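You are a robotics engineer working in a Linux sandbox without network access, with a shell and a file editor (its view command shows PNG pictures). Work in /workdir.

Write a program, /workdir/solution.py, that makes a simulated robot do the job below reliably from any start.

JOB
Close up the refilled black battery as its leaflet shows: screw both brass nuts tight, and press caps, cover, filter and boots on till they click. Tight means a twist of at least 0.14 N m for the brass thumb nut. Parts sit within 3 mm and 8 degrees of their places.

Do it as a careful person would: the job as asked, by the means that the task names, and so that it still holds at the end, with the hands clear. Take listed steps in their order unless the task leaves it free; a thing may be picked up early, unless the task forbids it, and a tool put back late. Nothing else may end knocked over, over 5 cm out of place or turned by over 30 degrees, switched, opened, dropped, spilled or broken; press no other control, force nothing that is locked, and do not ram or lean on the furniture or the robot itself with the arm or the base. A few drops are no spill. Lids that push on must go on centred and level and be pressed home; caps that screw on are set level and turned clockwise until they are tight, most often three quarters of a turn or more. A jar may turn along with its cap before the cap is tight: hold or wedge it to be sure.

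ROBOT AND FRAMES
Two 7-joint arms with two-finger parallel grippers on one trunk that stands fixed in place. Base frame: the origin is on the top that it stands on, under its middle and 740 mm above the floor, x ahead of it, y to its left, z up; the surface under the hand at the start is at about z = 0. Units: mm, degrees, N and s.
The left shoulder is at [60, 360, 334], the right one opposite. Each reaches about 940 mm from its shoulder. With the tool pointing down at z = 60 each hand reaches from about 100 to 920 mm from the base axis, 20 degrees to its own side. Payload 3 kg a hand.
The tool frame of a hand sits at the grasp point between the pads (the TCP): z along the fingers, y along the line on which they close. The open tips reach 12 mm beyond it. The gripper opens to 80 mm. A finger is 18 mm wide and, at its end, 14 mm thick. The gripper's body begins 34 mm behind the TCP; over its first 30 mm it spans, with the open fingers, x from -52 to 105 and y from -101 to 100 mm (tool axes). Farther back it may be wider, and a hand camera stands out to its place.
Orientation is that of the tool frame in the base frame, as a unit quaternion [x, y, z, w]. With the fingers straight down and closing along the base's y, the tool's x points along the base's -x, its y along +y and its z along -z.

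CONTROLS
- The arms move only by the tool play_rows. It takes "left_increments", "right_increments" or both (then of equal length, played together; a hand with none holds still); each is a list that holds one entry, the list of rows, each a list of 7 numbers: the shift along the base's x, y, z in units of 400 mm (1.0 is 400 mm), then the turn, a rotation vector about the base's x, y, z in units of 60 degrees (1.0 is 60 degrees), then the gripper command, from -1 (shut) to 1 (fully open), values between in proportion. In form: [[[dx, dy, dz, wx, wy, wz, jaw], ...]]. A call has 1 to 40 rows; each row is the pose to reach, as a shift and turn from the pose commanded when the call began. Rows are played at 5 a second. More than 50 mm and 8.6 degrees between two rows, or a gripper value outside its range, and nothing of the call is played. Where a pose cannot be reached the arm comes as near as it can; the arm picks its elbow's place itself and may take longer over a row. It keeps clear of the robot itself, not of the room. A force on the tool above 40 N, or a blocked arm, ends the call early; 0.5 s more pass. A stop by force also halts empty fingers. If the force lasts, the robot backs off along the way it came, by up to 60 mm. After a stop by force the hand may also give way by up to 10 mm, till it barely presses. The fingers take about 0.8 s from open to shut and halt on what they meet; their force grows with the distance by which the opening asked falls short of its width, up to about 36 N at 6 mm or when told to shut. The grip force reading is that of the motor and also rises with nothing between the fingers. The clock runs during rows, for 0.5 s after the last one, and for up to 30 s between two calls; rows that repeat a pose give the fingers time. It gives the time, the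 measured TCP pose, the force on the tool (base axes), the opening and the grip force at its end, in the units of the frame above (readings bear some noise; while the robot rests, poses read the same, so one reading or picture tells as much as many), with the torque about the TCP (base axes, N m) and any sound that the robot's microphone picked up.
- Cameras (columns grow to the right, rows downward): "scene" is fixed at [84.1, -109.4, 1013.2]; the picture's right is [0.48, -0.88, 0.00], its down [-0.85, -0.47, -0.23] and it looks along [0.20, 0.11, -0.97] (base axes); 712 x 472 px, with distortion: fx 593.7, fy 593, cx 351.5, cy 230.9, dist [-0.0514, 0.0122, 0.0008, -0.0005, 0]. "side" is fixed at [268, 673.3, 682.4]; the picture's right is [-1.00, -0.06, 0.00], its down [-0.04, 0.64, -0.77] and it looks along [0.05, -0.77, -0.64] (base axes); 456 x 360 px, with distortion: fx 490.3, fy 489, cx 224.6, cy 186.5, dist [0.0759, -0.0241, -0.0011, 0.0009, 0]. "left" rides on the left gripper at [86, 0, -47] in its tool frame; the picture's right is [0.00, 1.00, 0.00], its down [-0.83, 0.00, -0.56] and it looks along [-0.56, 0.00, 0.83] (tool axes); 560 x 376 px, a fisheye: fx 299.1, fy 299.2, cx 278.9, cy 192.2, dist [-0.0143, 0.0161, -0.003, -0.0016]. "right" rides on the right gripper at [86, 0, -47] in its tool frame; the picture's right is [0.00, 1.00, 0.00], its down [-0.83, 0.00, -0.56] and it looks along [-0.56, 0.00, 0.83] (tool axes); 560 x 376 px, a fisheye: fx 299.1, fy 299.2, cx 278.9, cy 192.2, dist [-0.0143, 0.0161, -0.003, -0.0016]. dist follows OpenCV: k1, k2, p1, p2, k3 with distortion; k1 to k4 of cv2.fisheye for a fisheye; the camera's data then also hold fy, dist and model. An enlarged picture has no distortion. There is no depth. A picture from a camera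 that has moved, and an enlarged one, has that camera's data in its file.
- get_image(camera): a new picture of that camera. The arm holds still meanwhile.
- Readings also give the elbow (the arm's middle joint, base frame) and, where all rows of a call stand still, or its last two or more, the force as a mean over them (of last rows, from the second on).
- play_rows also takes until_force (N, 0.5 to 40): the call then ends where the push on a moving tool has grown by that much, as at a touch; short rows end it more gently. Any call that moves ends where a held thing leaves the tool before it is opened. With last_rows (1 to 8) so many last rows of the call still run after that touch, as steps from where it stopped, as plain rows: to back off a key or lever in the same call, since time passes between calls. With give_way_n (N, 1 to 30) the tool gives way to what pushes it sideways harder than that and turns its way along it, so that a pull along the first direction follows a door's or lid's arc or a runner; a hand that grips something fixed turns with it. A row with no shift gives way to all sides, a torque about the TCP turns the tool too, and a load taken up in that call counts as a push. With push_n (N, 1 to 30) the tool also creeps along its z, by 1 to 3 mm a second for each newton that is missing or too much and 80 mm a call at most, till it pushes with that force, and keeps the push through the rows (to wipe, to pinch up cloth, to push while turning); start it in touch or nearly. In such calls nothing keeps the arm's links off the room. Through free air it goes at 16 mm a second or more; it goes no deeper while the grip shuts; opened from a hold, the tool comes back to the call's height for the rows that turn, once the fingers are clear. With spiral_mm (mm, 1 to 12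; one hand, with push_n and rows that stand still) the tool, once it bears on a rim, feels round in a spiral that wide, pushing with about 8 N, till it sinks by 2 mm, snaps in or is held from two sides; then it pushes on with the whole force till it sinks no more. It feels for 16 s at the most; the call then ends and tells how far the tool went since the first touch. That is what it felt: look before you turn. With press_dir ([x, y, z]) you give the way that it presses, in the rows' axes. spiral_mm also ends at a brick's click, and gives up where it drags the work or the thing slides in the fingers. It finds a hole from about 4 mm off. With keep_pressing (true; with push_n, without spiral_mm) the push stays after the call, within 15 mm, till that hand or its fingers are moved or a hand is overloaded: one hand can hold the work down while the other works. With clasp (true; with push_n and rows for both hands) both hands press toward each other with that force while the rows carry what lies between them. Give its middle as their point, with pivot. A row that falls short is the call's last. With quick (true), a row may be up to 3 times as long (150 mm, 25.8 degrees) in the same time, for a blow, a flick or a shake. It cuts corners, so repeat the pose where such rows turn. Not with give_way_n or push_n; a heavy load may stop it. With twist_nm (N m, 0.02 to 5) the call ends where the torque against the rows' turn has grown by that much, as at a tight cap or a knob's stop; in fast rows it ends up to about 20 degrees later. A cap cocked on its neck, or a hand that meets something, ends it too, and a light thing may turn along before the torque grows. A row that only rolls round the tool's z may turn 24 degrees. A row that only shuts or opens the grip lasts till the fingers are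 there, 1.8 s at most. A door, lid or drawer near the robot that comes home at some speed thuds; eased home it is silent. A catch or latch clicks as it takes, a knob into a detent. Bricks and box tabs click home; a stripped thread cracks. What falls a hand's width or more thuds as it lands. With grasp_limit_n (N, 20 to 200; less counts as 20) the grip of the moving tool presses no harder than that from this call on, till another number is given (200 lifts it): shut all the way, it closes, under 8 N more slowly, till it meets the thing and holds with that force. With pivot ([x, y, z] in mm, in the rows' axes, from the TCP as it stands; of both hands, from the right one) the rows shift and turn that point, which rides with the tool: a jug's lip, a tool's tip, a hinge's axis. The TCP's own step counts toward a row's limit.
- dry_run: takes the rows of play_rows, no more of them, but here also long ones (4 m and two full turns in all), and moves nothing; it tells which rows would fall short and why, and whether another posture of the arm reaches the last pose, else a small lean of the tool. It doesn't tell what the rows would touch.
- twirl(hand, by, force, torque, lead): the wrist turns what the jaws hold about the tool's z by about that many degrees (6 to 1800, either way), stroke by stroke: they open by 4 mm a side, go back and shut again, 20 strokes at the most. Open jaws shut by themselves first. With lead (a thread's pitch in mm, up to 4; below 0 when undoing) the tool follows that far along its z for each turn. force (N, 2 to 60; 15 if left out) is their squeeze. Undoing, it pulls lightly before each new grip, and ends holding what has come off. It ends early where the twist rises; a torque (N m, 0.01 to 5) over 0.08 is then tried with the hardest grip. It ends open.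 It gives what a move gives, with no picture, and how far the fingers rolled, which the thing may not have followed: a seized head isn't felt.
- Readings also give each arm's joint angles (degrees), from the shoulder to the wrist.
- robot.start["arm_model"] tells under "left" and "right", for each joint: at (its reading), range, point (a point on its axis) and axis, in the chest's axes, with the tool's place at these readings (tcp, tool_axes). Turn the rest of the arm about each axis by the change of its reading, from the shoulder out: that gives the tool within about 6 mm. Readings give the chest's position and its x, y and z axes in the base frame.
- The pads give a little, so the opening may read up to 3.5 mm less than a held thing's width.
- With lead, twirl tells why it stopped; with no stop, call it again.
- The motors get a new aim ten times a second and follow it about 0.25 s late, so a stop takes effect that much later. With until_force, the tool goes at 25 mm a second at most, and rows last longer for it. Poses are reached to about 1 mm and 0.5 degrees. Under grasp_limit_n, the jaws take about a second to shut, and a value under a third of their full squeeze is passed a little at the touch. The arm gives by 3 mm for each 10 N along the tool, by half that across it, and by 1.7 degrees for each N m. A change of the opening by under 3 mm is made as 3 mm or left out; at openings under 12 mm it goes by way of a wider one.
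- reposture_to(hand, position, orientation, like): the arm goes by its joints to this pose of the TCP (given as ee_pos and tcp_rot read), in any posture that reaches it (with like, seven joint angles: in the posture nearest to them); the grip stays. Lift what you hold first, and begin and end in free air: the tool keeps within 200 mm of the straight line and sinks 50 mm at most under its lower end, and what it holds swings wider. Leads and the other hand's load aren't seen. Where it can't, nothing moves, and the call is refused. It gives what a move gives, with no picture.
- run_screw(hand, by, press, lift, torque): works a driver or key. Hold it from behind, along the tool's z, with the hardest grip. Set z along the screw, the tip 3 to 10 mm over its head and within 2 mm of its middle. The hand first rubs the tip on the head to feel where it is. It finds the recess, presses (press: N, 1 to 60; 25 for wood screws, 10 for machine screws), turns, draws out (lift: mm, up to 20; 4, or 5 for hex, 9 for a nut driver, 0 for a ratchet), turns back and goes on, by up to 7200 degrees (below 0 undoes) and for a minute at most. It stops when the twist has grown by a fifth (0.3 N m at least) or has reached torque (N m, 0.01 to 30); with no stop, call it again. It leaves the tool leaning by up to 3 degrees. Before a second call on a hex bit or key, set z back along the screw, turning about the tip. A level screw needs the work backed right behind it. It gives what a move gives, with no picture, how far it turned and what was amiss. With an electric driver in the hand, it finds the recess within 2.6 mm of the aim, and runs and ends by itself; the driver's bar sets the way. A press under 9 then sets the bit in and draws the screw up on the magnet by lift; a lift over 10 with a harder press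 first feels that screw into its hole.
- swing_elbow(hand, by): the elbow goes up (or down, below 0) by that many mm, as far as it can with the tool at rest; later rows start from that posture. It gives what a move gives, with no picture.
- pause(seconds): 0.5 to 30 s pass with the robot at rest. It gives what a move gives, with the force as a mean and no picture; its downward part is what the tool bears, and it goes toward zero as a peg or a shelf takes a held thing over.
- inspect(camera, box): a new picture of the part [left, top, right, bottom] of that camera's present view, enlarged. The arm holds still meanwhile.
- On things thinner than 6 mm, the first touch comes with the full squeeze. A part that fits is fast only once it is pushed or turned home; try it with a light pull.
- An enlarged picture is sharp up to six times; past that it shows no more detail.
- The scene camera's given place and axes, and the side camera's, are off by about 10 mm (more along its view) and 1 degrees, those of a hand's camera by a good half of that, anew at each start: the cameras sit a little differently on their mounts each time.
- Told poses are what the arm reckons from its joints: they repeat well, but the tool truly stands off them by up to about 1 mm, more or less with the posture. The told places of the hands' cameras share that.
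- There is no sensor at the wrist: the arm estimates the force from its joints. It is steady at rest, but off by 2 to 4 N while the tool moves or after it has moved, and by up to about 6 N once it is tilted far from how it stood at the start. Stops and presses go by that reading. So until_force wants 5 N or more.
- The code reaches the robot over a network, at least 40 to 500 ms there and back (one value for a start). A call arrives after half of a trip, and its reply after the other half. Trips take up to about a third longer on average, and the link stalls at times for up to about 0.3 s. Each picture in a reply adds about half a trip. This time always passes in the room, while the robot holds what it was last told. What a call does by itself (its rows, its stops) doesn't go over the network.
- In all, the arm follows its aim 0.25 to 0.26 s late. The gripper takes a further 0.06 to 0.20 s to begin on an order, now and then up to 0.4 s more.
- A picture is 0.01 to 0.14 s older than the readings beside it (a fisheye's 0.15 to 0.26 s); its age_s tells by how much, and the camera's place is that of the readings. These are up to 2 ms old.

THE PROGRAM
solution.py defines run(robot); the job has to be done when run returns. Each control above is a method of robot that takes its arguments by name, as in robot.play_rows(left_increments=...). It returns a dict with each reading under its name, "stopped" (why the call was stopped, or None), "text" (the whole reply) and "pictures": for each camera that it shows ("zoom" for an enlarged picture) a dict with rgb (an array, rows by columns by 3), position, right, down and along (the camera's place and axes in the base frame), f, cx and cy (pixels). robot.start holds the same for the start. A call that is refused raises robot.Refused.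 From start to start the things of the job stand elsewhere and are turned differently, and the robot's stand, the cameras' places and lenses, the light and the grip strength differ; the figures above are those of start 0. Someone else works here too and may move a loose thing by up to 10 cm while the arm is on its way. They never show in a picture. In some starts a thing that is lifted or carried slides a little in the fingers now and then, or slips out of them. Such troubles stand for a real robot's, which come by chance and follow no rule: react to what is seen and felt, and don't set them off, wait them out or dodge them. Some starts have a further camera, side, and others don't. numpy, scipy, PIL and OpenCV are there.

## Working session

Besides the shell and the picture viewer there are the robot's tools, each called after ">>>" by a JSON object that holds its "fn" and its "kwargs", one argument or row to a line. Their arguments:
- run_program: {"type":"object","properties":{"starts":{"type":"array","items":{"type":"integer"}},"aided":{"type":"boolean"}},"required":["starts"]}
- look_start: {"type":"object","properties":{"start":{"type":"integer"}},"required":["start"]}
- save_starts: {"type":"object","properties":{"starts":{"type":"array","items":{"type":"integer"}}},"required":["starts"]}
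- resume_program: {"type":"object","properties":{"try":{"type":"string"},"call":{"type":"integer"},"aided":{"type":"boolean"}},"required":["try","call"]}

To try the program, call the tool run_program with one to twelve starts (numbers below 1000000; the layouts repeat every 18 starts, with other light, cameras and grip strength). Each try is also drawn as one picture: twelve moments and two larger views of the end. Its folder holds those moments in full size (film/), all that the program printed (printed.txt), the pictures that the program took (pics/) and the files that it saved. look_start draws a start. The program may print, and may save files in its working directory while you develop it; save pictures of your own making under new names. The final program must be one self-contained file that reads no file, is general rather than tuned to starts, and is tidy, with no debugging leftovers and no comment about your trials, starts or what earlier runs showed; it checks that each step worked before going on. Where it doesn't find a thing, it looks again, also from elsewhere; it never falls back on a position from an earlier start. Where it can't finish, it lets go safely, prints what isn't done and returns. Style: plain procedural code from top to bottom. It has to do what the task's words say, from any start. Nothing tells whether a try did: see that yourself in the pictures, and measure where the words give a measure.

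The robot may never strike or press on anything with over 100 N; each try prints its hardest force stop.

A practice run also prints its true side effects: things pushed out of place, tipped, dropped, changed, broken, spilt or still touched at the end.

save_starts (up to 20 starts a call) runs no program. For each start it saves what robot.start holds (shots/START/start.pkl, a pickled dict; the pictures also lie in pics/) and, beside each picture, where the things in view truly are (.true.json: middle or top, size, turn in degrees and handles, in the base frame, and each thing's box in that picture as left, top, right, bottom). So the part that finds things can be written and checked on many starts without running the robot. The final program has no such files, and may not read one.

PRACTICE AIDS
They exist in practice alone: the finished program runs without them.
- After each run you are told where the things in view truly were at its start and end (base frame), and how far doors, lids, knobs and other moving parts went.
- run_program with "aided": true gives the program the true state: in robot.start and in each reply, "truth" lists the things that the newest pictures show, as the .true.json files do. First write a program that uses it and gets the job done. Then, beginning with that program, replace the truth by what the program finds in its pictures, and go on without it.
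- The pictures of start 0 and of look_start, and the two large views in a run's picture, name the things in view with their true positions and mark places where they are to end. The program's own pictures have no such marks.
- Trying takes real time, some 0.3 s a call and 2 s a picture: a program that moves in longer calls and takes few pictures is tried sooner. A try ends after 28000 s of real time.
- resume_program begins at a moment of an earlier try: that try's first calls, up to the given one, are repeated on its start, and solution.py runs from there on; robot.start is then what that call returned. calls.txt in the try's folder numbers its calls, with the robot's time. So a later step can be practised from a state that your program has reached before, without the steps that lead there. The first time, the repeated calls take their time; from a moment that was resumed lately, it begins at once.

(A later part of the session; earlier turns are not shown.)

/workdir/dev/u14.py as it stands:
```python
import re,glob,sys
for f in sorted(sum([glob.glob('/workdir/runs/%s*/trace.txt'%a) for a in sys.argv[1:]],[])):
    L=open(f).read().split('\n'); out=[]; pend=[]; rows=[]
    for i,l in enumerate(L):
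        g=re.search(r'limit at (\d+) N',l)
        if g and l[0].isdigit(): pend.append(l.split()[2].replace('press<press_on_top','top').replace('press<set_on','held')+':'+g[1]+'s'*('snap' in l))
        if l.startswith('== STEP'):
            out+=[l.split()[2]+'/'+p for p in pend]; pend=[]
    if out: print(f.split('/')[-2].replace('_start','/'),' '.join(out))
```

>>> {"fn": "run_program", "kwargs": {
  "starts": [183,184,185,186,187,188,189,190,191,192,193,194]
}}

```text
start 183: the program ran to its end; ended at 1445 s after 733 calls; force stops 0; side effects: none; picture: runs/057_start183/film.png
truly, at the start (base frame, mm): refilled battery middle [214.0, -45.0, 58.0], turned 114.0 degrees; terminal spacer middle [94.0, -113.0, 5.0], turned -61.0 degrees; rubber valve cap middle [383.0, 111.0, 6.0], turned 177.0 degrees; rubber valve cap middle [410.0, -43.0, 6.0], turned 86.0 degrees; rubber valve cap middle [154.0, 152.0, 6.0], turned -132.0 degrees; rubber valve cap middle [60.0, -214.0, 6.0], turned 94.0 degrees; rubber valve cap middle [276.0, -201.0, 6.0], turned -174.0 degrees; rubber valve cap middle [384.0, -78.0, 6.0], turned -115.0 degrees; long valve cover middle [237.0, 161.0, 7.0], turned -96.0 degrees; white vent filter middle [364.0, -173.0, 9.0], turned 60.0 degrees; brass thumb nut middle [333.0, -303.0, 6.0], turned 86.0 degrees; brass thumb nut middle [329.0, -111.0, 6.0], turned -168.0 degrees; red terminal boot middle [320.0, -46.0, 15.0], turned 117.0 degrees; black terminal boot middle [114.0, -205.0, 15.0], turned 52.0 degrees; leaflet middle [544.0, -167.0, 133.0], turned -91.0 degrees; plate pack middle [321.0, -366.0, 60.0], turned -90.0 degrees
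truly, at the end (base frame, mm): refilled battery middle [213.0, -45.0, 58.0], turned 114.0 degrees; terminal spacer middle [160.0, -2.0, 98.0], turned -96.0 degrees; terminal spacer middle [210.0, -113.0, 98.0], turned -147.0 degrees; rubber valve cap middle [254.0, -91.0, 86.0], turned -167.0 degrees; rubber valve cap middle [215.0, -5.0, 86.0], turned -171.0 degrees; rubber valve cap middle [225.0, -27.0, 86.0], turned -141.0 degrees; rubber valve cap middle [206.0, 16.0, 86.0], turned 167.0 degrees; rubber valve cap middle [244.0, -69.0, 86.0], turned -30.0 degrees; rubber valve cap middle [235.0, -48.0, 86.0], turned -147.0 degrees; long valve cover middle [230.0, -37.0, 87.0], turned -66.0 degrees; white vent filter middle [184.0, -58.0, 95.0], turned -38.0 degrees; brass thumb nut middle [160.0, -2.0, 108.0], turned 51.0 degrees; brass thumb nut middle [210.0, -113.0, 108.0], turned -128.0 degrees; red terminal boot middle [210.0, -113.0, 105.0], turned 124.0 degrees; black terminal boot middle [160.0, -2.0, 105.0], turned -40.0 degrees
cap: the cap is no longer where it was seen
The battery is closed up.

start 184: the program ran to its end; ended at 1302 s after 724 calls; force stops 0; side effects: none; picture: runs/057_start184/film.png
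truly, at the start (base frame, mm): refilled battery middle [261.0, -30.0, 58.0], turned -101.0 degrees; terminal spacer middle [358.0, 87.0, 5.0], turned 176.0 degrees; terminal spacer middle [149.0, 8.0, 5.0], turned 50.0 degrees; rubber valve cap middle [398.0, 0.0, 6.0], turned 83.0 degrees; rubber valve cap middle [352.0, 181.0, 6.0], turned -33.0 degrees; rubber valve cap middle [398.0, 55.0, 6.0], turned 76.0 degrees; rubber valve cap middle [254.0, 138.0, 6.0], turned 163.0 degrees; rubber valve cap middle [210.0, 184.0, 6.0], turned -179.0 degrees; rubber valve cap middle [241.0, 261.0, 6.0], turned 127.0 degrees; long valve cover middle [126.0, 198.0, 7.0], turned 89.0 degrees; white vent filter middle [432.0, 18.0, 9.0], turned 64.0 degrees; brass thumb nut middle [348.0, -47.0, 6.0], turned -102.0 degrees; brass thumb nut middle [352.0, -185.0, 6.0], turned 35.0 degrees; red terminal boot middle [130.0, -148.0, 15.0], turned 163.0 degrees; black terminal boot middle [403.0, -64.0, 15.0], turned 16.0 degrees; leaflet middle [611.0, -10.0, 133.0], turned -83.0 degrees
truly, at the end (base frame, mm): refilled battery middle [262.0, -30.0, 58.0], turned -101.0 degrees; terminal spacer middle [303.0, 25.0, 98.0], turned 57.0 degrees; terminal spacer middle [281.0, -95.0, 98.0], turned 15.0 degrees; rubber valve cap middle [233.0, -84.0, 86.0], turned -27.0 degrees; rubber valve cap middle [250.0, 8.0, 86.0], turned -62.0 degrees; rubber valve cap middle [246.0, -15.0, 86.0], turned 5.0 degrees; rubber valve cap middle [242.0, -38.0, 86.0], turned 6.0 degrees; rubber valve cap middle [254.0, 31.0, 86.0], turned 140.0 degrees; rubber valve cap middle [237.0, -61.0, 86.0], turned 101.0 degrees; long valve cover middle [244.0, -26.0, 87.0], turned 79.0 degrees;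 white vent filter middle [293.0, -36.0, 95.0], turned 38.0 degrees; brass thumb nut middle [281.0, -95.0, 108.0], turned -48.0 degrees; brass thumb nut middle [303.0, 25.0, 108.0], turned 33.0 degrees; red terminal boot middle [303.0, 25.0, 105.0], turned -179.0 degrees; black terminal boot middle [281.0, -95.0, 105.0], turned 13.0 degrees
cap: the cap slipped out of the fingers
The battery is closed up.

start 185: the program ran to its end; ended at 1372 s after 709 calls; force stops 0; side effects: none; picture: runs/057_start185/film.png
truly, at the start (base frame, mm): refilled battery middle [344.0, -103.0, 58.0], turned -1.0 degrees; terminal spacer middle [321.0, -319.0, 5.0], turned 10.0 degrees; terminal spacer middle [236.0, -38.0, 5.0], turned -133.0 degrees; rubber valve cap middle [289.0, 164.0, 6.0], turned -91.0 degrees; rubber valve cap middle [100.0, -98.0, 6.0], turned 177.0 degrees; rubber valve cap middle [311.0, 115.0, 6.0], turned -110.0 degrees; rubber valve cap middle [280.0, -217.0, 6.0], turned -90.0 degrees; rubber valve cap middle [114.0, -9.0, 6.0], turned 120.0 degrees; rubber valve cap middle [121.0, -56.0, 6.0], turned -161.0 degrees; long valve cover middle [401.0, 71.0, 7.0], turned -107.0 degrees; white vent filter middle [295.0, -254.0, 9.0], turned -36.0 degrees; brass thumb nut middle [245.0, -312.0, 6.0], turned 5.0 degrees; brass thumb nut middle [420.0, -312.0, 6.0], turned -57.0 degrees; red terminal boot middle [53.0, -148.0, 15.0], turned -148.0 degrees; black terminal boot middle [373.0, -207.0, 15.0], turned 43.0 degrees; leaflet middle [612.0, -217.0, 133.0], turned -86.0 degrees
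truly, at the end (base frame, mm): refilled battery middle [344.0, -102.0, 58.0], turned -1.0 degrees; terminal spacer middle [285.0, -71.0, 98.0], turned -83.0 degrees; terminal spacer middle [405.0, -74.0, 98.0], turned -41.0 degrees; rubber valve cap middle [332.0, -121.0, 86.0], turned -49.0 degrees; rubber valve cap middle [356.0, -122.0, 86.0], turned -91.0 degrees; rubber valve cap middle [285.0, -120.0, 86.0], turned -37.0 degrees; rubber valve cap middle [403.0, -123.0, 86.0], turned 162.0 degrees; rubber valve cap middle [309.0, -121.0, 86.0], turned 155.0 degrees; rubber valve cap middle [379.0, -122.0, 86.0], turned 179.0 degrees; long valve cover middle [344.0, -121.0, 87.0], turned 179.0 degrees; white vent filter middle [345.0, -71.0, 95.0], turned 1.0 degrees; brass thumb nut middle [284.0, -71.0, 108.0], turned -39.0 degrees; brass thumb nut middle [406.0, -74.0, 108.0], turned -19.0 degrees; red terminal boot middle [284.0, -71.0, 105.0], turned 158.0 degrees; black terminal boot middle [406.0, -74.0, 105.0], turned -68.0 degrees
nut: the fingers did not close on the nut
The battery is closed up.

start 186: the program ran to its end; ended at 1364 s after 628 calls; force stops 0; side effects: none; picture: runs/057_start186/film.png
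truly, at the start (base frame, mm): refilled battery middle [323.0, 9.0, 58.0], turned 94.0 degrees; terminal spacer middle [220.0, 103.0, 5.0], turned -75.0 degrees; terminal spacer middle [414.0, 48.0, 5.0], turned -156.0 degrees; rubber valve cap middle [185.0, -53.0, 6.0], turned -152.0 degrees; rubber valve cap middle [258.0, 188.0, 6.0], turned -165.0 degrees; rubber valve cap middle [414.0, -19.0, 6.0], turned -170.0 degrees; rubber valve cap middle [349.0, -125.0, 6.0], turned 113.0 degrees; rubber valve cap middle [260.0, 229.0, 6.0], turned -25.0 degrees; rubber valve cap middle [226.0, 184.0, 6.0], turned 84.0 degrees; long valve cover middle [405.0, 200.0, 7.0], turned -98.0 degrees; white vent filter middle [146.0, -130.0, 9.0], turned -132.0 degrees; brass thumb nut middle [462.0, 88.0, 6.0], turned -145.0 degrees; brass thumb nut middle [235.0, -168.0, 6.0], turned 104.0 degrees; red terminal boot middle [171.0, -4.0, 15.0], turned 0.0 degrees; black terminal boot middle [226.0, -28.0, 15.0], turned 165.0 degrees; leaflet middle [609.0, -69.0, 133.0], turned -84.0 degrees
truly, at the end (base frame, mm): refilled battery middle [323.0, 9.0, 58.0], turned 94.0 degrees; terminal spacer middle [298.0, -54.0, 98.0], turned -55.0 degrees; terminal spacer middle [289.0, 68.0, 98.0], turned 139.0 degrees; rubber valve cap middle [340.0, 46.0, 86.0], turned -118.0 degrees; rubber valve cap middle [343.0, -1.0, 86.0], turned 146.0 degrees; rubber valve cap middle [338.0, 69.0, 86.0], turned -69.0 degrees; rubber valve cap middle [341.0, 22.0, 86.0], turned 119.0 degrees; rubber valve cap middle [346.0, -48.0, 86.0], turned -45.0 degrees; rubber valve cap middle [345.0, -25.0, 86.0], turned 15.0 degrees; long valve cover middle [342.0, 11.0, 87.0], turned -86.0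 degrees; white vent filter middle [292.0, 7.0, 95.0], turned -162.0 degrees; brass thumb nut middle [289.0, 68.0, 108.0], turned 131.0 degrees; brass thumb nut middle [297.0, -54.0, 108.0], turned 78.0 degrees; red terminal boot middle [297.0, -54.0, 105.0], turned -63.0 degrees; black terminal boot middle [289.0, 68.0, 105.0], turned 168.0 degrees
The battery is closed up.

start 187: the program ran to its end; ended at 1112 s after 645 calls; force stops 1, the hardest at 56 N; side effects: none; picture: runs/057_start187/film.png
truly, at the start (base frame, mm): refilled battery middle [170.0, 28.0, 58.0], turned -24.0 degrees; terminal spacer middle [133.0, 134.0, 5.0], turned -17.0 degrees; terminal spacer middle [264.0, -196.0, 5.0], turned -15.0 degrees; rubber valve cap middle [397.0, -68.0, 6.0], turned -90.0 degrees; rubber valve cap middle [220.0, 271.0, 6.0], turned -47.0 degrees; rubber valve cap middle [62.0, 175.0, 6.0], turned -20.0 degrees; rubber valve cap middle [304.0, 201.0, 6.0], turned 53.0 degrees; rubber valve cap middle [327.0, 28.0, 6.0], turned 138.0 degrees; rubber valve cap middle [331.0, -23.0, 6.0], turned 64.0 degrees; long valve cover middle [407.0, 229.0, 7.0], turned -110.0 degrees; white vent filter middle [186.0, -112.0, 9.0], turned -123.0 degrees; brass thumb nut middle [470.0, -202.0, 6.0], turned -23.0 degrees; brass thumb nut middle [328.0, 159.0, 6.0], turned 34.0 degrees; red terminal boot middle [343.0, -129.0, 15.0], turned -88.0 degrees; black terminal boot middle [289.0, -141.0, 15.0], turned 150.0 degrees; leaflet middle [582.0, 510.0, 133.0], turned -90.0 degrees
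truly, at the end (base frame, mm): refilled battery middle [170.0, 30.0, 58.0], turned -25.0 degrees; terminal spacer middle [238.0, 31.0, 98.0], turned -154.0 degrees; terminal spacer middle [128.0, 83.0, 98.0], turned 148.0 degrees; rubber valve cap middle [109.0, 37.0, 86.0], turned -18.0 degrees; rubber valve cap middle [216.0, -12.0, 86.0], turned -83.0 degrees; rubber valve cap middle [195.0, -2.0, 86.0], turned 46.0 degrees; rubber valve cap middle [130.0, 27.0, 86.0], turned 91.0 degrees; rubber valve cap middle [173.0, 7.0, 86.0], turned 146.0 degrees; rubber valve cap middle [152.0, 17.0, 86.0], turned 92.0 degrees; long valve cover middle [163.0, 12.0, 87.0], turned -25.0 degrees; white vent filter middle [183.0, 58.0, 96.0], turned -126.0 degrees; brass thumb nut middle [238.0, 31.0, 108.0], turned -35.0 degrees; brass thumb nut middle [127.0, 82.0, 108.0], turned 33.0 degrees; red terminal boot middle [127.0, 82.0, 105.0], turned -43.0 degrees; black terminal boot middle [238.0, 31.0, 105.0], turned -87.0 degrees
The battery is closed up.

start 188: the program ran to its end; ended at 1646 s after 981 calls; force stops 0; side effects: none; picture: runs/057_start188/film.png
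truly, at the start (base frame, mm): refilled battery middle [56.0, 160.0, 58.0], turned -121.0 degrees; terminal spacer middle [287.0, 265.0, 5.0], turned 55.0 degrees; terminal spacer middle [342.0, 361.0, 5.0], turned -16.0 degrees; rubber valve cap middle [335.0, 104.0, 6.0], turned -174.0 degrees; rubber valve cap middle [165.0, 442.0, 6.0], turned 67.0 degrees; rubber valve cap middle [73.0, 517.0, 6.0], turned 160.0 degrees; rubber valve cap middle [283.0, 332.0, 6.0], turned -34.0 degrees; rubber valve cap middle [214.0, 104.0, 6.0], turned -47.0 degrees; rubber valve cap middle [220.0, 342.0, 6.0], turned 88.0 degrees; long valve cover middle [253.0, 472.0, 7.0], turned 90.0 degrees; white vent filter middle [224.0, 301.0, 9.0], turned 163.0 degrees; brass thumb nut middle [340.0, 402.0, 6.0], turned 33.0 degrees; brass thumb nut middle [325.0, 9.0, 6.0], turned -133.0 degrees; red terminal boot middle [382.0, 122.0, 15.0], turned 83.0 degrees; black terminal boot middle [117.0, 24.0, 15.0], turned 57.0 degrees; steel knurled nut middle [237.0, 718.0, 138.0], turned -78.0 degrees
truly, at the end (base frame, mm): refilled battery middle [57.0, 159.0, 58.0], turned -121.0 degrees; terminal spacer middle [115.0, 197.0, 98.0], turned 16.0 degrees; terminal spacer middle [51.0, 92.0, 98.0], turned 159.0 degrees; rubber valve cap middle [59.0, 199.0, 86.0], turned -175.0 degrees; rubber valve cap middle [11.0, 119.0, 86.0], turned 175.0 degrees; rubber valve cap middle [23.0, 139.0, 86.0], turned -140.0 degrees; rubber valve cap middle [47.0, 179.0, 86.0], turned -99.0 degrees; rubber valve cap middle [72.0, 219.0, 86.0], turned -120.0 degrees; rubber valve cap middle [35.0, 159.0, 86.0], turned 27.0 degrees; long valve cover middle [41.0, 169.0, 87.0], turned 59.0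 degrees; white vent filter middle [84.0, 143.0, 95.0], turned 178.0 degrees; brass thumb nut middle [51.0, 92.0, 108.0], turned 125.0 degrees; brass thumb nut middle [115.0, 196.0, 108.0], turned -151.0 degrees; red terminal boot middle [115.0, 196.0, 105.0], turned 147.0 degrees; black terminal boot middle [51.0, 92.0, 105.0], turned 138.0 degrees
The battery is closed up.

start 189: the program ran to its end; ended at 1325 s after 716 calls; force stops 1, the hardest at 48 N; side effects: none; picture: runs/057_start189/film.png
truly, at the start (base frame, mm): refilled battery middle [269.0, -34.0, 58.0], turned 5.0 degrees; terminal spacer middle [204.0, 49.0, 5.0], turned -171.0 degrees; terminal spacer middle [132.0, -101.0, 5.0], turned 10.0 degrees; rubber valve cap middle [204.0, 264.0, 6.0], turned 127.0 degrees; rubber valve cap middle [264.0, 326.0, 6.0], turned 94.0 degrees; rubber valve cap middle [262.0, 208.0, 6.0], turned 41.0 degrees; rubber valve cap middle [385.0, 139.0, 6.0], turned -31.0 degrees; rubber valve cap middle [72.0, 130.0, 6.0], turned -116.0 degrees; rubber valve cap middle [393.0, 69.0, 6.0], turned 40.0 degrees; long valve cover middle [421.0, 251.0, 7.0], turned -77.0 degrees; white vent filter middle [439.0, -20.0, 9.0], turned -23.0 degrees; brass thumb nut middle [268.0, 77.0, 6.0], turned -2.0 degrees; brass thumb nut middle [181.0, 206.0, 6.0], turned 0.0 degrees; red terminal boot middle [309.0, 185.0, 15.0], turned 67.0 degrees; black terminal boot middle [128.0, 4.0, 15.0], turned 84.0 degrees; leaflet middle [601.0, 17.0, 133.0], turned -86.0 degrees
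truly, at the end (base frame, mm): refilled battery middle [269.0, -32.0, 58.0], turned 6.0 degrees; terminal spacer middle [326.0, 4.0, 98.0], turned 76.0 degrees; terminal spacer middle [205.0, -8.0, 98.0], turned -164.0 degrees; rubber valve cap middle [329.0, -45.0, 86.0], turned 36.0 degrees; rubber valve cap middle [306.0, -47.0, 86.0], turned -27.0 degrees; rubber valve cap middle [259.0, -52.0, 86.0], turned 107.0 degrees; rubber valve cap middle [212.0, -57.0, 86.0], turned 54.0 degrees; rubber valve cap middle [282.0, -50.0, 86.0], turned 135.0 degrees; rubber valve cap middle [236.0, -54.0, 86.0], turned 128.0 degrees; long valve cover middle [271.0, -51.0, 87.0], turned 6.0 degrees; white vent filter middle [266.0, -1.0, 95.0], turned -63.0 degrees; brass thumb nut middle [326.0, 4.0, 108.0], turned 138.0 degrees; brass thumb nut middle [205.0, -8.0, 108.0], turned 2.0 degrees; red terminal boot middle [205.0, -8.0, 105.0], turned 104.0 degrees; black terminal boot middle [326.0, 4.0, 105.0], turned 154.0 degrees
cap: the cap is no longer where it was seen
The battery is closed up.

start 190: the program ran to its end; ended at 1329 s after 789 calls; force stops 0; side effects: none; picture: runs/057_start190/film.png
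truly, at the start (base frame, mm): refilled battery middle [271.0, -16.0, 58.0], turned -93.0 degrees; terminal spacer middle [362.0, -16.0, 5.0], turned -106.0 degrees; terminal spacer middle [389.0, -154.0, 5.0], turned 120.0 degrees; rubber valve cap middle [283.0, -156.0, 6.0], turned -17.0 degrees; rubber valve cap middle [451.0, -34.0, 6.0], turned -140.0 degrees; rubber valve cap middle [313.0, 228.0, 6.0], turned 4.0 degrees; rubber valve cap middle [166.0, 78.0, 6.0], turned -13.0 degrees; rubber valve cap middle [177.0, -6.0, 6.0], turned -89.0 degrees; rubber valve cap middle [49.0, 149.0, 6.0], turned -163.0 degrees; long valve cover middle [429.0, 80.0, 7.0], turned 107.0 degrees; white vent filter middle [228.0, -161.0, 9.0], turned -29.0 degrees; brass thumb nut middle [88.0, -108.0, 6.0], turned 137.0 degrees; brass thumb nut middle [376.0, -56.0, 6.0], turned -180.0 degrees; red terminal boot middle [253.0, -251.0, 15.0], turned 173.0 degrees; black terminal boot middle [451.0, -142.0, 15.0], turned -139.0 degrees; plate pack middle [371.0, -316.0, 60.0], turned -90.0 degrees
truly, at the end (base frame, mm): refilled battery middle [272.0, -15.0, 58.0], turned -94.0 degrees; terminal spacer middle [298.0, -78.0, 98.0], turned -87.0 degrees; terminal spacer middle [307.0, 44.0, 98.0], turned 130.0 degrees; rubber valve cap middle [252.0, -25.0, 86.0], turned -19.0 degrees; rubber valve cap middle [254.0, -2.0, 86.0], turned -73.0 degrees; rubber valve cap middle [257.0, 45.0, 86.0], turned -22.0 degrees; rubber valve cap middle [251.0, -49.0, 86.0], turned 10.0 degrees; rubber valve cap middle [249.0, -72.0, 86.0], turned -143.0 degrees; rubber valve cap middle [255.0, 21.0, 86.0], turned 151.0 degrees; long valve cover middle [253.0, -14.0, 87.0],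 turned 86.0 degrees; white vent filter middle [303.0, -17.0, 95.0], turned 49.0 degrees; brass thumb nut middle [298.0, -78.0, 108.0], turned 136.0 degrees; brass thumb nut middle [306.0, 44.0, 108.0], turned -128.0 degrees; red terminal boot middle [306.0, 44.0, 105.0], turned 179.0 degrees; black terminal boot middle [298.0, -78.0, 105.0], turned 169.0 degrees
cap: the cap is no longer where it was seen
The battery is closed up.

start 191: the program ran to its end; ended at 1438 s after 739 calls; force stops 0; side effects: none; picture: runs/057_start191/film.png
truly, at the start (base frame, mm): refilled battery middle [333.0, -64.0, 58.0], turned 178.0 degrees; terminal spacer middle [202.0, -110.0, 5.0], turned 178.0 degrees; terminal spacer middle [510.0, -245.0, 5.0], turned -74.0 degrees; rubber valve cap middle [261.0, -155.0, 6.0], turned 108.0 degrees; rubber valve cap middle [196.0, 9.0, 6.0], turned -175.0 degrees; rubber valve cap middle [119.0, -97.0, 6.0], turned -86.0 degrees; rubber valve cap middle [146.0, 253.0, 6.0], turned 98.0 degrees; rubber valve cap middle [220.0, 192.0, 6.0], turned 63.0 degrees; rubber valve cap middle [180.0, 145.0, 6.0], turned 6.0 degrees; long valve cover middle [394.0, 73.0, 7.0], turned -180.0 degrees; white vent filter middle [252.0, 145.0, 9.0], turned -164.0 degrees; brass thumb nut middle [265.0, 63.0, 6.0], turned -118.0 degrees; brass thumb nut middle [88.0, -45.0, 6.0], turned 69.0 degrees; red terminal boot middle [436.0, 137.0, 15.0], turned 43.0 degrees; black terminal boot middle [208.0, -155.0, 15.0], turned -147.0 degrees; leaflet middle [587.0, 16.0, 133.0], turned -91.0 degrees
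truly, at the end (base frame, mm): refilled battery middle [332.0, -66.0, 58.0], turned 178.0 degrees; terminal spacer middle [392.0, -97.0, 98.0], turned 100.0 degrees; terminal spacer middle [271.0, -93.0, 98.0], turned -14.0 degrees; rubber valve cap middle [298.0, -45.0, 86.0], turned 35.0 degrees; rubber valve cap middle [345.0, -47.0, 86.0], turned 179.0 degrees; rubber valve cap middle [321.0, -46.0, 86.0], turned -172.0 degrees; rubber valve cap middle [274.0, -45.0, 86.0], turned 143.0 degrees; rubber valve cap middle [392.0, -49.0, 86.0], turned -57.0 degrees; rubber valve cap middle [368.0, -48.0, 86.0], turned -116.0 degrees; long valve cover middle [333.0, -47.0, 87.0], turned 178.0 degrees; white vent filter middle [332.0, -97.0, 95.0], turned -169.0 degrees; brass thumb nut middle [392.0, -98.0, 108.0], turned 79.0 degrees; brass thumb nut middle [271.0, -94.0, 108.0], turned 104.0 degrees; red terminal boot middle [392.0, -98.0, 105.0], turned 29.0 degrees; black terminal boot middle [271.0, -94.0, 105.0], turned 162.0 degrees
cap: stopped in row 4 (left hand): the arm was blocked (arm near the other arm); the commanded pose is now the measured one
The battery is closed up.

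start 192: the program ran to its end; ended at 1496 s after 815 calls; force stops 0; side effects: none; picture: runs/057_start192/film.png
truly, at the start (base frame, mm): refilled battery middle [296.0, -20.0, 58.0], turned -92.0 degrees; terminal spacer middle [218.0, 36.0, 5.0], turned -63.0 degrees; terminal spacer middle [244.0, -139.0, 5.0], turned -81.0 degrees; rubber valve cap middle [371.0, 47.0, 6.0], turned 111.0 degrees; rubber valve cap middle [464.0, -15.0, 6.0], turned 165.0 degrees; rubber valve cap middle [214.0, -55.0, 6.0], turned -36.0 degrees; rubber valve cap middle [445.0, 79.0, 6.0], turned -21.0 degrees; rubber valve cap middle [311.0, 268.0, 6.0], turned -144.0 degrees; rubber valve cap middle [213.0, 261.0, 6.0], turned -29.0 degrees; long valve cover middle [294.0, 168.0, 7.0], turned -135.0 degrees; white vent filter middle [446.0, -203.0, 9.0], turned 153.0 degrees; brass thumb nut middle [372.0, -10.0, 6.0], turned -65.0 degrees; brass thumb nut middle [426.0, -22.0, 6.0], turned 35.0 degrees; red terminal boot middle [412.0, 162.0, 15.0], turned 41.0 degrees; black terminal boot middle [182.0, 139.0, 15.0], turned 38.0 degrees; leaflet middle [600.0, -103.0, 133.0], turned -94.0 degrees
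truly, at the end (base frame, mm): refilled battery middle [299.0, -20.0, 58.0], turned -92.0 degrees; terminal spacer middle [327.0, -81.0, 98.0], turned 169.0 degrees; terminal spacer middle [332.0, 40.0, 98.0], turned -55.0 degrees; rubber valve cap middle [279.0, -54.0, 86.0], turned 73.0 degrees; rubber valve cap middle [281.0, -7.0, 86.0], turned -118.0 degrees; rubber valve cap middle [278.0, -78.0, 86.0], turned -106.0 degrees; rubber valve cap middle [282.0, 40.0, 86.0], turned 62.0 degrees; rubber valve cap middle [282.0, 16.0, 86.0], turned 152.0 degrees; rubber valve cap middle [280.0, -31.0, 86.0], turned -43.0 degrees; long valve cover middle [280.0, -19.0, 87.0], turned -92.0 degrees; white vent filter middle [330.0, -21.0, 95.0], turned 113.0 degrees; brass thumb nut middle [327.0, -82.0, 108.0], turned -97.0 degrees; brass thumb nut middle [331.0, 40.0, 108.0], turned -50.0 degrees; red terminal boot middle [331.0, 40.0, 105.0], turned 18.0 degrees; black terminal boot middle [327.0, -82.0, 105.0], turned 27.0 degrees
filter: the filter is no longer where it was seen
The battery is closed up.

start 193: the program ran to its end; ended at 1552 s after 815 calls; force stops 1, the hardest at 40 N; side effects: none; picture: runs/057_start193/film.png
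truly, at the start (base frame, mm): refilled battery middle [301.0, -123.0, 58.0], turned 8.0 degrees; terminal spacer middle [233.0, 101.0, 5.0], turned 28.0 degrees; terminal spacer middle [193.0, -184.0, 5.0], turned -56.0 degrees; rubber valve cap middle [237.0, 141.0, 6.0], turned -43.0 degrees; rubber valve cap middle [407.0, 138.0, 6.0], turned 178.0 degrees; rubber valve cap middle [143.0, 68.0, 6.0], turned 12.0 degrees; rubber valve cap middle [397.0, 179.0, 6.0], turned 169.0 degrees; rubber valve cap middle [278.0, 236.0, 6.0], turned -15.0 degrees; rubber valve cap middle [43.0, 75.0, 6.0], turned -73.0 degrees; long valve cover middle [385.0, 36.0, 7.0], turned -94.0 degrees; white vent filter middle [374.0, -254.0, 9.0], turned -80.0 degrees; brass thumb nut middle [424.0, -231.0, 6.0], turned 165.0 degrees; brass thumb nut middle [316.0, -246.0, 6.0], turned 141.0 degrees; red terminal boot middle [282.0, 36.0, 15.0], turned 128.0 degrees; black terminal boot middle [287.0, -39.0, 15.0], turned 81.0 degrees; plate pack middle [371.0, -316.0, 60.0], turned -90.0 degrees
truly, at the end (base frame, mm): refilled battery middle [296.0, -80.0, 58.0], turned 6.0 degrees; terminal spacer middle [353.0, -44.0, 98.0], turned -41.0 degrees; terminal spacer middle [232.0, -58.0, 98.0], turned -163.0 degrees; rubber valve cap middle [310.0, -98.0, 86.0], turned -121.0 degrees; rubber valve cap middle [263.0, -103.0, 86.0], turned 12.0 degrees; rubber valve cap middle [286.0, -101.0, 86.0], turned -42.0 degrees; rubber valve cap middle [239.0, -106.0, 86.0], turned 66.0 degrees; rubber valve cap middle [333.0, -96.0, 86.0], turned -123.0 degrees; rubber valve cap middle [356.0, -93.0, 86.0], turned 162.0 degrees; long valve cover middle [298.0, -99.0, 87.0], turned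 -174.0 degrees; white vent filter middle [292.0, -50.0, 96.0], turned -106.0 degrees; brass thumb nut middle [232.0, -57.0, 108.0], turned -54.0 degrees; brass thumb nut middle [353.0, -44.0, 108.0], turned -134.0 degrees; red terminal boot middle [232.0, -57.0, 105.0], turned 42.0 degrees; black terminal boot middle [353.0, -44.0, 105.0], turned -175.0 degrees
cap: the cap is no longer where it was seen
The battery is closed up.

start 194: the program ran to its end; ended at 1008 s after 597 calls; force stops 0; side effects: none; picture: runs/057_start194/film.png
truly, at the start (base frame, mm): refilled battery middle [298.0, -20.0, 58.0], turned -90.0 degrees; terminal spacer middle [219.0, 86.0, 5.0], turned 131.0 degrees; terminal spacer middle [399.0, -194.0, 5.0], turned -58.0 degrees; rubber valve cap middle [269.0, 164.0, 6.0], turned 148.0 degrees; rubber valve cap middle [236.0, 239.0, 6.0], turned -2.0 degrees; rubber valve cap middle [408.0, 25.0, 6.0], turned 53.0 degrees; rubber valve cap middle [218.0, 131.0, 6.0], turned -122.0 degrees; rubber valve cap middle [249.0, -143.0, 6.0], turned -48.0 degrees; rubber valve cap middle [435.0, 171.0, 6.0], turned 19.0 degrees; long valve cover middle [365.0, 205.0, 7.0], turned 77.0 degrees; white vent filter middle [168.0, -90.0, 9.0], turned 133.0 degrees; brass thumb nut middle [385.0, 99.0, 6.0], turned -145.0 degrees; brass thumb nut middle [189.0, -175.0, 6.0], turned 137.0 degrees; red terminal boot middle [295.0, -180.0, 15.0], turned 78.0 degrees; black terminal boot middle [418.0, -137.0, 15.0], turned -4.0 degrees; leaflet middle [602.0, -21.0, 133.0], turned -89.0 degrees
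truly, at the end (base frame, mm): refilled battery middle [300.0, -20.0, 58.0], turned -90.0 degrees; terminal spacer middle [330.0, -81.0, 98.0], turned 132.0 degrees; terminal spacer middle [330.0, 42.0, 98.0], turned -54.0 degrees; rubber valve cap middle [281.0, 15.0, 86.0], turned 102.0 degrees; rubber valve cap middle [281.0, 39.0, 86.0], turned -25.0 degrees; rubber valve cap middle [281.0, -79.0, 86.0], turned -7.0 degrees; rubber valve cap middle [281.0, -8.0, 86.0], turned -115.0 degrees; rubber valve cap middle [281.0, -55.0, 86.0], turned -167.0 degrees; rubber valve cap middle [281.0, -32.0, 86.0], turned 82.0 degrees; long valve cover middle [281.0, -20.0, 87.0], turned 90.0 degrees; white vent filter middle [331.0, -20.0, 95.0], turned 125.0 degrees; brass thumb nut middle [330.0, 41.0, 108.0], turned -139.0 degrees; brass thumb nut middle [330.0, -81.0, 108.0], turned 176.0 degrees; red terminal boot middle [330.0, 41.0, 105.0], turned 149.0 degrees; black terminal boot middle [330.0, -81.0, 105.0], turned 81.0 degrees
cap: the cap is no longer where it was seen
The battery is closed up.
```

```bash
cd /workdir; grep -B5 -A2 "^!! cap: stopped" runs/057_start191/trace.txt | cut -c1-200; echo; grep -B6 -A1 "arm near the other" runs/050_start154/trace.txt | head -8 | cut -c1-200; echo; grep -B7 "did not close" runs/057_start185/trace.txt | cut -c1-150; python3 dev/u14.py 054 057
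```

```text
274 497.0 let_go<put_down  r [176.1, 185.9, 17.4] F [1.0, 1.0, -1.7] Tz 0.14 w 22.7 0.1  
275 499.4 put_down<move_part  r [176.1, 185.9, 17.4] F [1.0, 0.9, -1.7] Tz 0.14 w 22.7 0.0  
277 501.2 put_down<move_part  r [176.7, 186.0, 97.4] F [-0.5, 2.2, -2.2] Tz 0.0 w 22.7 0.0  
279 505.6 travel<look_down  r [199.4, 189.4, 225.1] F [-0.8, 1.8, -3.9] Tz 0.1 w 22.7 0.2  
280 507.1 travel<look_down  r [203.3, 190.9, 249.6] F [-1.5, 3.5, -2.7] Tz 0.01 w 22.7 0.0  stopped in row 4 (left hand): the arm was blocked (arm near the other arm); the commanded pose is now the me
!! cap: stopped in row 4 (left hand): the arm was blocked (arm near the other arm); the commanded pose is now the measured one
282 510.9 travel<fetch  r [179.7, 188.4, 147.6] F [-0.1, 0.8, -2.8] Tz 0.05 w 22.7 0.1  
283 512.9 travel<fetch  r [174.6, 187.0, 84.6] F [0.3, 2.0, -0.4] Tz 0.17 w 22.7 0.0  

820 1364.7 put_down<move_part  l [159.9, -180.4, 36.3] F [-1.5, -4.6, 2.2] Tz -0.08 w 22.4 3.0  
821 1367.7 put_down<move_part  l [159.9, -181.0, 28.4] F [-1.1, -3.1, 0.6] Tz -0.11 w 22.4 2.0  
822 1368.8 let_go<put_down  l [159.9, -181.0, 28.3] F [-1.1, -3.2, 0.6] Tz -0.11 w 35.3 0.1  
823 1371.0 put_down<move_part  l [159.9, -181.0, 28.3] F [-1.1, -3.1, 0.6] Tz -0.11 w 35.3 0.1  
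825 1372.4 put_down<move_part  l [159.8, -181.0, 107.8] F [-0.5, -4.2, -0.6] Tz -0.05 w 35.3 0.1  
827 1375.5 travel<look_down  l [175.5, -183.5, 192.2] F [1.0, -2.4, -3.4] Tz -0.12 w 35.3 0.1  
828 1377.5 travel<look_down  l [187.4, -185.2, 249.5] F [1.5, -3.1, -1.6] Tz -0.3 w 35.3 0.0  stopped in row 8 (left hand): the arm was blocked (arm near the other arm); the commanded pose is now the 
!! red boot: stopped in row 8 (left hand): the arm was blocked (arm near the other arm); the commanded pose is now the measured one

411 728.0 lower<pick_up  l [245.9, -311.2, 85.4] F [1.2, -0.3, 0.1] Tz 0.17 w 27.2 0.1  
  sight nut [ 245.6 -311.6] 0.92
413 732.2 lower<pick_up  l [245.8, -311.0, 24.2] F [0.6, -0.1, 0.2] Tz -0.06 w 27.2 0.1  
414 734.0 lower<pick_up  l [245.5, -311.2, 15.4] F [2.1, 0.7, 0.2] Tz -0.06 w 27.2 0.0  
415 735.4 pick_up<move_part  l [245.5, -311.2, 15.4] F [1.8, 0.4, 0.0] Tz -0.05 w 0.0 24.3  
416 736.8 grips_something<pick_up  l [245.5, -311.2, 15.4] F [1.9, 0.5, 0.0] Tz -0.05 w 0.0 24.5  
417 738.4 pick_up<move_part  l [245.5, -311.2, 15.4] F [2.0, 0.4, 0.0] Tz -0.06 w 26.9 0.0  
!! nut: the fingers did not close on the nut
054/171 cap/top:50s
054/172 cap/top:44s
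054/173 cap/top:40s
054/178 cover/slide_cover<fetch:40
057/187 cap/top:56s
057/189 cap/top:48s
057/193 black/pick_up<fetch:40
```

```bash
cd /workdir; grep -B8 -A4 "pick_up<fetch.*limit" runs/057_start193/trace.txt | cut -c1-230; echo; grep -B5 -A3 "slide_cover.*limit" runs/054_start178/trace.txt | cut -c1-200;  for f in $(grep -l slide_cover runs/04[29]*/trace.txt runs/05*/trace.txt); do echo $f; grep "slide_cover<fetch" $f | grep -v "w 0.0" | sed -n '2,3p' | cut -c1-150; done
```

```text
756 1450.5 travel<fetch  l [354.3, 67.6, 95.5] F [-1.3, -2.0, -1.5] Tz 0.18 w 26.7 0.0  
  chose (0.0, 'left', [355.0, 68.0, 26.0, -90.0, 0.0], [-82, -12, 132, 152, 24, 21, -62])
757 1451.9 pick_up<fetch  l [354.3, 67.6, 95.5] F [-1.4, -2.0, -1.4] Tz 0.18 w 0.0 34.3  
758 1453.4 pick_up<fetch  l [354.4, 67.5, 96.0] F [-2.5, -1.0, -2.5] Tz -0.11 w 35.0 0.1  
  sight black boot [355.1  67. ] 0.8
760 1458.7 lower<pick_up  l [354.5, 67.2, 35.2] F [-1.3, -1.2, 0.6] Tz 0.1 w 35.0 0.0  
761 1460.6 lower<pick_up  l [354.5, 66.8, 26.0] F [-0.6, -2.7, -0.2] Tz 0.13 w 35.0 0.1  
  sight black boot [354.7  66.8] 0.86
763 1461.9 pick_up<fetch  l [354.7, 66.7, 26.3] F [-1.1, -2.5, -1.9] Tz -0.02 w 22.6 2.0  stopped in row 1 (left hand): the force on the tool passed its limit at 40 N (the readings are from after the stop); the commanded pose is n
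764 1463.5 pick_up<fetch  l [354.6, 67.0, 66.1] F [-2.0, -1.9, 0.5] Tz -0.01 w 22.6 2.4  
766 1466.6 travel<go_over_seat  l [352.3, 30.9, 95.3] F [-2.1, -0.8, 0.3] Tz 0.03 w 22.6 2.2  
767 1469.3 travel<go_over_seat  l [351.8, -5.1, 160.4] F [-0.8, -0.7, -1.6] Tz 0.2 w 22.6 2.5  
768 1471.9 travel<go_over_seat  l [350.8, -41.3, 160.0] F [-2.5, -1.4, -2.4] Tz -0.05 w 22.6 2.7  

  chose (4.8, 'left', [401.0, 59.0, 27.0, -5.0, 0.0], [25, 17, 14, 138, -10, 26, 43])
284 449.8 slide_cover<fetch  l [441.1, 38.8, 96.8] F [0.8, 0.4, 0.0] Tz 0.06 w 39.7 0.0  
285 453.3 lower<slide_cover  l [441.1, 39.5, 39.3] F [1.0, 0.9, 0.3] Tz 0.1 w 39.7 0.2  
286 454.9 lower<slide_cover  l [441.5, 39.1, 30.5] F [0.7, 1.5, -0.4] Tz 0.1 w 39.7 0.1  
287 457.6 slide_cover<fetch  l [441.6, 39.1, 26.8] F [-0.6, 1.8, 1.0] Tz 0.11 w 39.7 0.0  stopped in row 10 (left hand): TOUCH
288 461.1 slide_cover<fetch  l [401.9, 58.0, 27.0] F [-0.5, 2.8, 2.9] Tz -0.01 w 39.7 0.1  stopped in row 14 (left hand): the force on the tool passed its limit at 40 N (the readings are from after th
!! cover: stopped in row 14 (left hand): the force on the tool passed its limit at 40 N (the readings are from after the stop); the commanded pose is now the measured one
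290 463.1 recover  l [402.3, 57.5, 169.8] F [1.3, 2.6, 2.0] Tz 0.01 w 39.7 0.1  
  chose None
runs/042_start136/trace.txt
311 536.9 slide_cover<fetch  l [429.8, 77.8, 26.8] F [0.8, -1.2, 2.9] Tz 0.0 w 39.9 0.1  stopped in row 13 (left hand): TOUCH
312 541.3 slide_cover<fetch  l [390.7, 137.1, 26.8] F [0.9, -3.7, 9.9] Tz 0.04 w 39.9 0.0  
runs/049_start142/trace.txt
287 429.1 slide_cover<fetch  l [440.6, 37.3, 27.0] F [-0.2, 0.6, 1.3] Tz -0.05 w 40.1 0.0  stopped in row 14 (left hand): TOUCH
288 432.4 slide_cover<fetch  l [401.5, 56.7, 26.8] F [0.0, -0.1, 0.7] Tz -0.09 w 40.1 0.0  stopped in row 14 (left hand): the force on the tool passed
runs/050_start144/trace.txt
505 822.0 slide_cover<fetch  l [413.1, 69.2, 26.9] F [0.8, -0.7, 1.1] Tz 0.09 w 39.6 0.1  stopped in row 11 (left hand): TOUCH
506 824.2 slide_cover<fetch  l [414.3, 69.7, 26.9] F [0.7, 0.2, 0.3] Tz 0.16 w 39.6 0.0  stopped in row 8 (left hand): the force on the tool passed it
runs/050_start154/trace.txt
443 699.2 slide_cover<fetch  l [429.2, 78.6, 26.9] F [2.6, -2.5, 0.4] Tz -0.18 w 39.5 0.1  stopped in row 14 (left hand): TOUCH
444 703.0 slide_cover<fetch  l [409.5, 137.8, 26.9] F [3.1, -4.1, 7.5] Tz -0.21 w 39.5 0.0  
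runs/050_start160/trace.txt
303 490.1 slide_cover<fetch  l [440.7, 37.8, 27.3] F [-0.2, -0.6, 0.4] Tz -0.05 w 39.6 0.0  stopped in row 12 (left hand): TOUCH
304 494.0 slide_cover<fetch  l [401.6, 57.8, 27.4] F [0.7, 0.1, 0.4] Tz 0.05 w 39.6 0.0  stopped in row 14 (left hand): the force on the tool passed i
runs/051_start162/trace.txt
338 521.5 slide_cover<fetch  l [413.0, 69.7, 27.1] F [-0.4, -0.2, -0.1] Tz -0.11 w 39.9 0.0  stopped in row 10 (left hand): TOUCH
339 526.5 slide_cover<fetch  l [374.6, 168.3, 27.1] F [-0.5, -1.9, 8.2] Tz 0.04 w 39.7 0.0  
runs/054_start172/trace.txt
327 480.8 slide_cover<fetch  l [429.7, 77.8, 26.9] F [-2.2, 0.2, 0.3] Tz -0.05 w 40.1 0.0  stopped in row 11 (left hand): TOUCH
328 485.0 slide_cover<fetch  l [390.7, 136.2, 26.8] F [-2.1, -3.3, 6.2] Tz -0.2 w 39.8 0.0  
runs/054_start178/trace.txt
287 457.6 slide_cover<fetch  l [441.6, 39.1, 26.8] F [-0.6, 1.8, 1.0] Tz 0.11 w 39.7 0.0  stopped in row 10 (left hand): TOUCH
288 461.1 slide_cover<fetch  l [401.9, 58.0, 27.0] F [-0.5, 2.8, 2.9] Tz -0.01 w 39.7 0.1  stopped in row 14 (left hand): the force on the tool passed
runs/054_start180/trace.txt
339 582.3 slide_cover<fetch  l [412.7, 68.1, 27.3] F [0.2, -0.7, 1.1] Tz 0.01 w 40.0 0.0  stopped in row 11 (left hand): TOUCH
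340 587.5 slide_cover<fetch  l [373.1, 166.8, 26.9] F [0.4, -2.9, 8.5] Tz -0.1 w 39.8 0.0  
runs/057_start190/trace.txt
369 571.5 slide_cover<fetch  l [429.6, 79.6, 27.1] F [0.4, 1.6, -0.7] Tz -0.13 w 39.9 0.0  stopped in row 11 (left hand): TOUCH
370 575.7 slide_cover<fetch  l [390.3, 138.1, 27.1] F [2.6, 2.0, 8.7] Tz 0.06 w 39.9 0.1  
```

```bash
cd /workdir; python3 dev/u14.py 035 037 042 049 050 051 054 057 | tr '\n' ';' | cut -c1-2500; echo; grep -B3 -A1 "limit at 56" runs/057_start187/trace.txt | cut -c1-220;  grep -B3 -A1 "limit at 50" runs/054_start171/trace.txt | cut -c1-220
```

```text
035/112 cap/top:50s;035/70 cover/slide_cover<fetch:40;035/76 cover/top:61;037/118 cover/slide_cover<fetch:40;042/130 cap/top:44s;042/133 cover/held:41s;042/135 cap/top:40s cover/held:73s;042/136 cap/top:44s;049/142 cover/slide_cover<fetch:40;049/145 black/close_jaw<pick_up:67;050/144 cover/slide_cover<fetch:40;050/153 cap/top:48s cap/top:43s cap/top:69s;050/156 cover/close_jaw<pick_up:40;050/158 cap/top:40s black/close_jaw<pick_up:44;050/160 cover/slide_cover<fetch:40;051/162 cover/press_on_top:75 cover/top:52 cover/top:40;051/164 black/held:40s;051/165 cap/top:47s;051/169 cap/top:50s;054/171 cap/top:50s;054/172 cap/top:44s;054/173 cap/top:40s;054/178 cover/slide_cover<fetch:40;057/187 cap/top:56s;057/189 cap/top:48s;057/193 black/pick_up<fetch:40;

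201 299.2 press_on_top  r [193.8, -3.9, 127.0] F [0.8, 0.6, -0.1] Tz -0.01 w 0.0 23.2  
202 301.4 press_on_top  r [193.9, -3.1, 107.6] F [-0.1, -0.6, 1.0] Tz -0.05 w 0.0 23.7  
203 303.6 press_on_top  r [193.5, -2.9, 104.8] F [-0.9, -0.8, 0.4] Tz -0.04 w 0.0 23.4  stopped in row 8 (right hand): TOUCH
204 305.7 press<press_on_top  r [194.0, -2.1, 103.5] F [-1.4, -0.2, 1.7] Tz -0.11 w 0.3 0.1  heard: snap | stopped in row 8 (right hand): the force on the tool passed its limit at 56 N (the readings are from after the st
206 307.2 press_on_top  r [194.2, -1.5, 127.0] F [-0.4, 0.8, -0.7] Tz 0.0 w 0.0 0.0  
144 210.0 press_on_top  r [258.8, -54.3, 127.8] F [-0.5, -0.5, 0.3] Tz -0.12 w 0.0 27.0  
145 212.3 press_on_top  r [259.3, -54.4, 108.0] F [-1.9, 0.5, -0.3] Tz -0.1 w 0.0 27.3  
146 215.0 press_on_top  r [259.6, -53.8, 104.5] F [-0.6, 3.0, 3.0] Tz -0.1 w 0.0 27.6  stopped in row 10 (right hand): TOUCH
147 216.8 press<press_on_top  r [259.7, -53.2, 103.6] F [-1.7, 2.7, 3.5] Tz -0.15 w 0.2 1.4  heard: snap | stopped in row 6 (right hand): the force on the tool passed its limit at 50 N (the readings are from after the st
149 218.4 press_on_top  r [260.6, -52.6, 127.8] F [0.0, -0.9, 0.0] Tz -0.12 w 0.0 0.0  
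```

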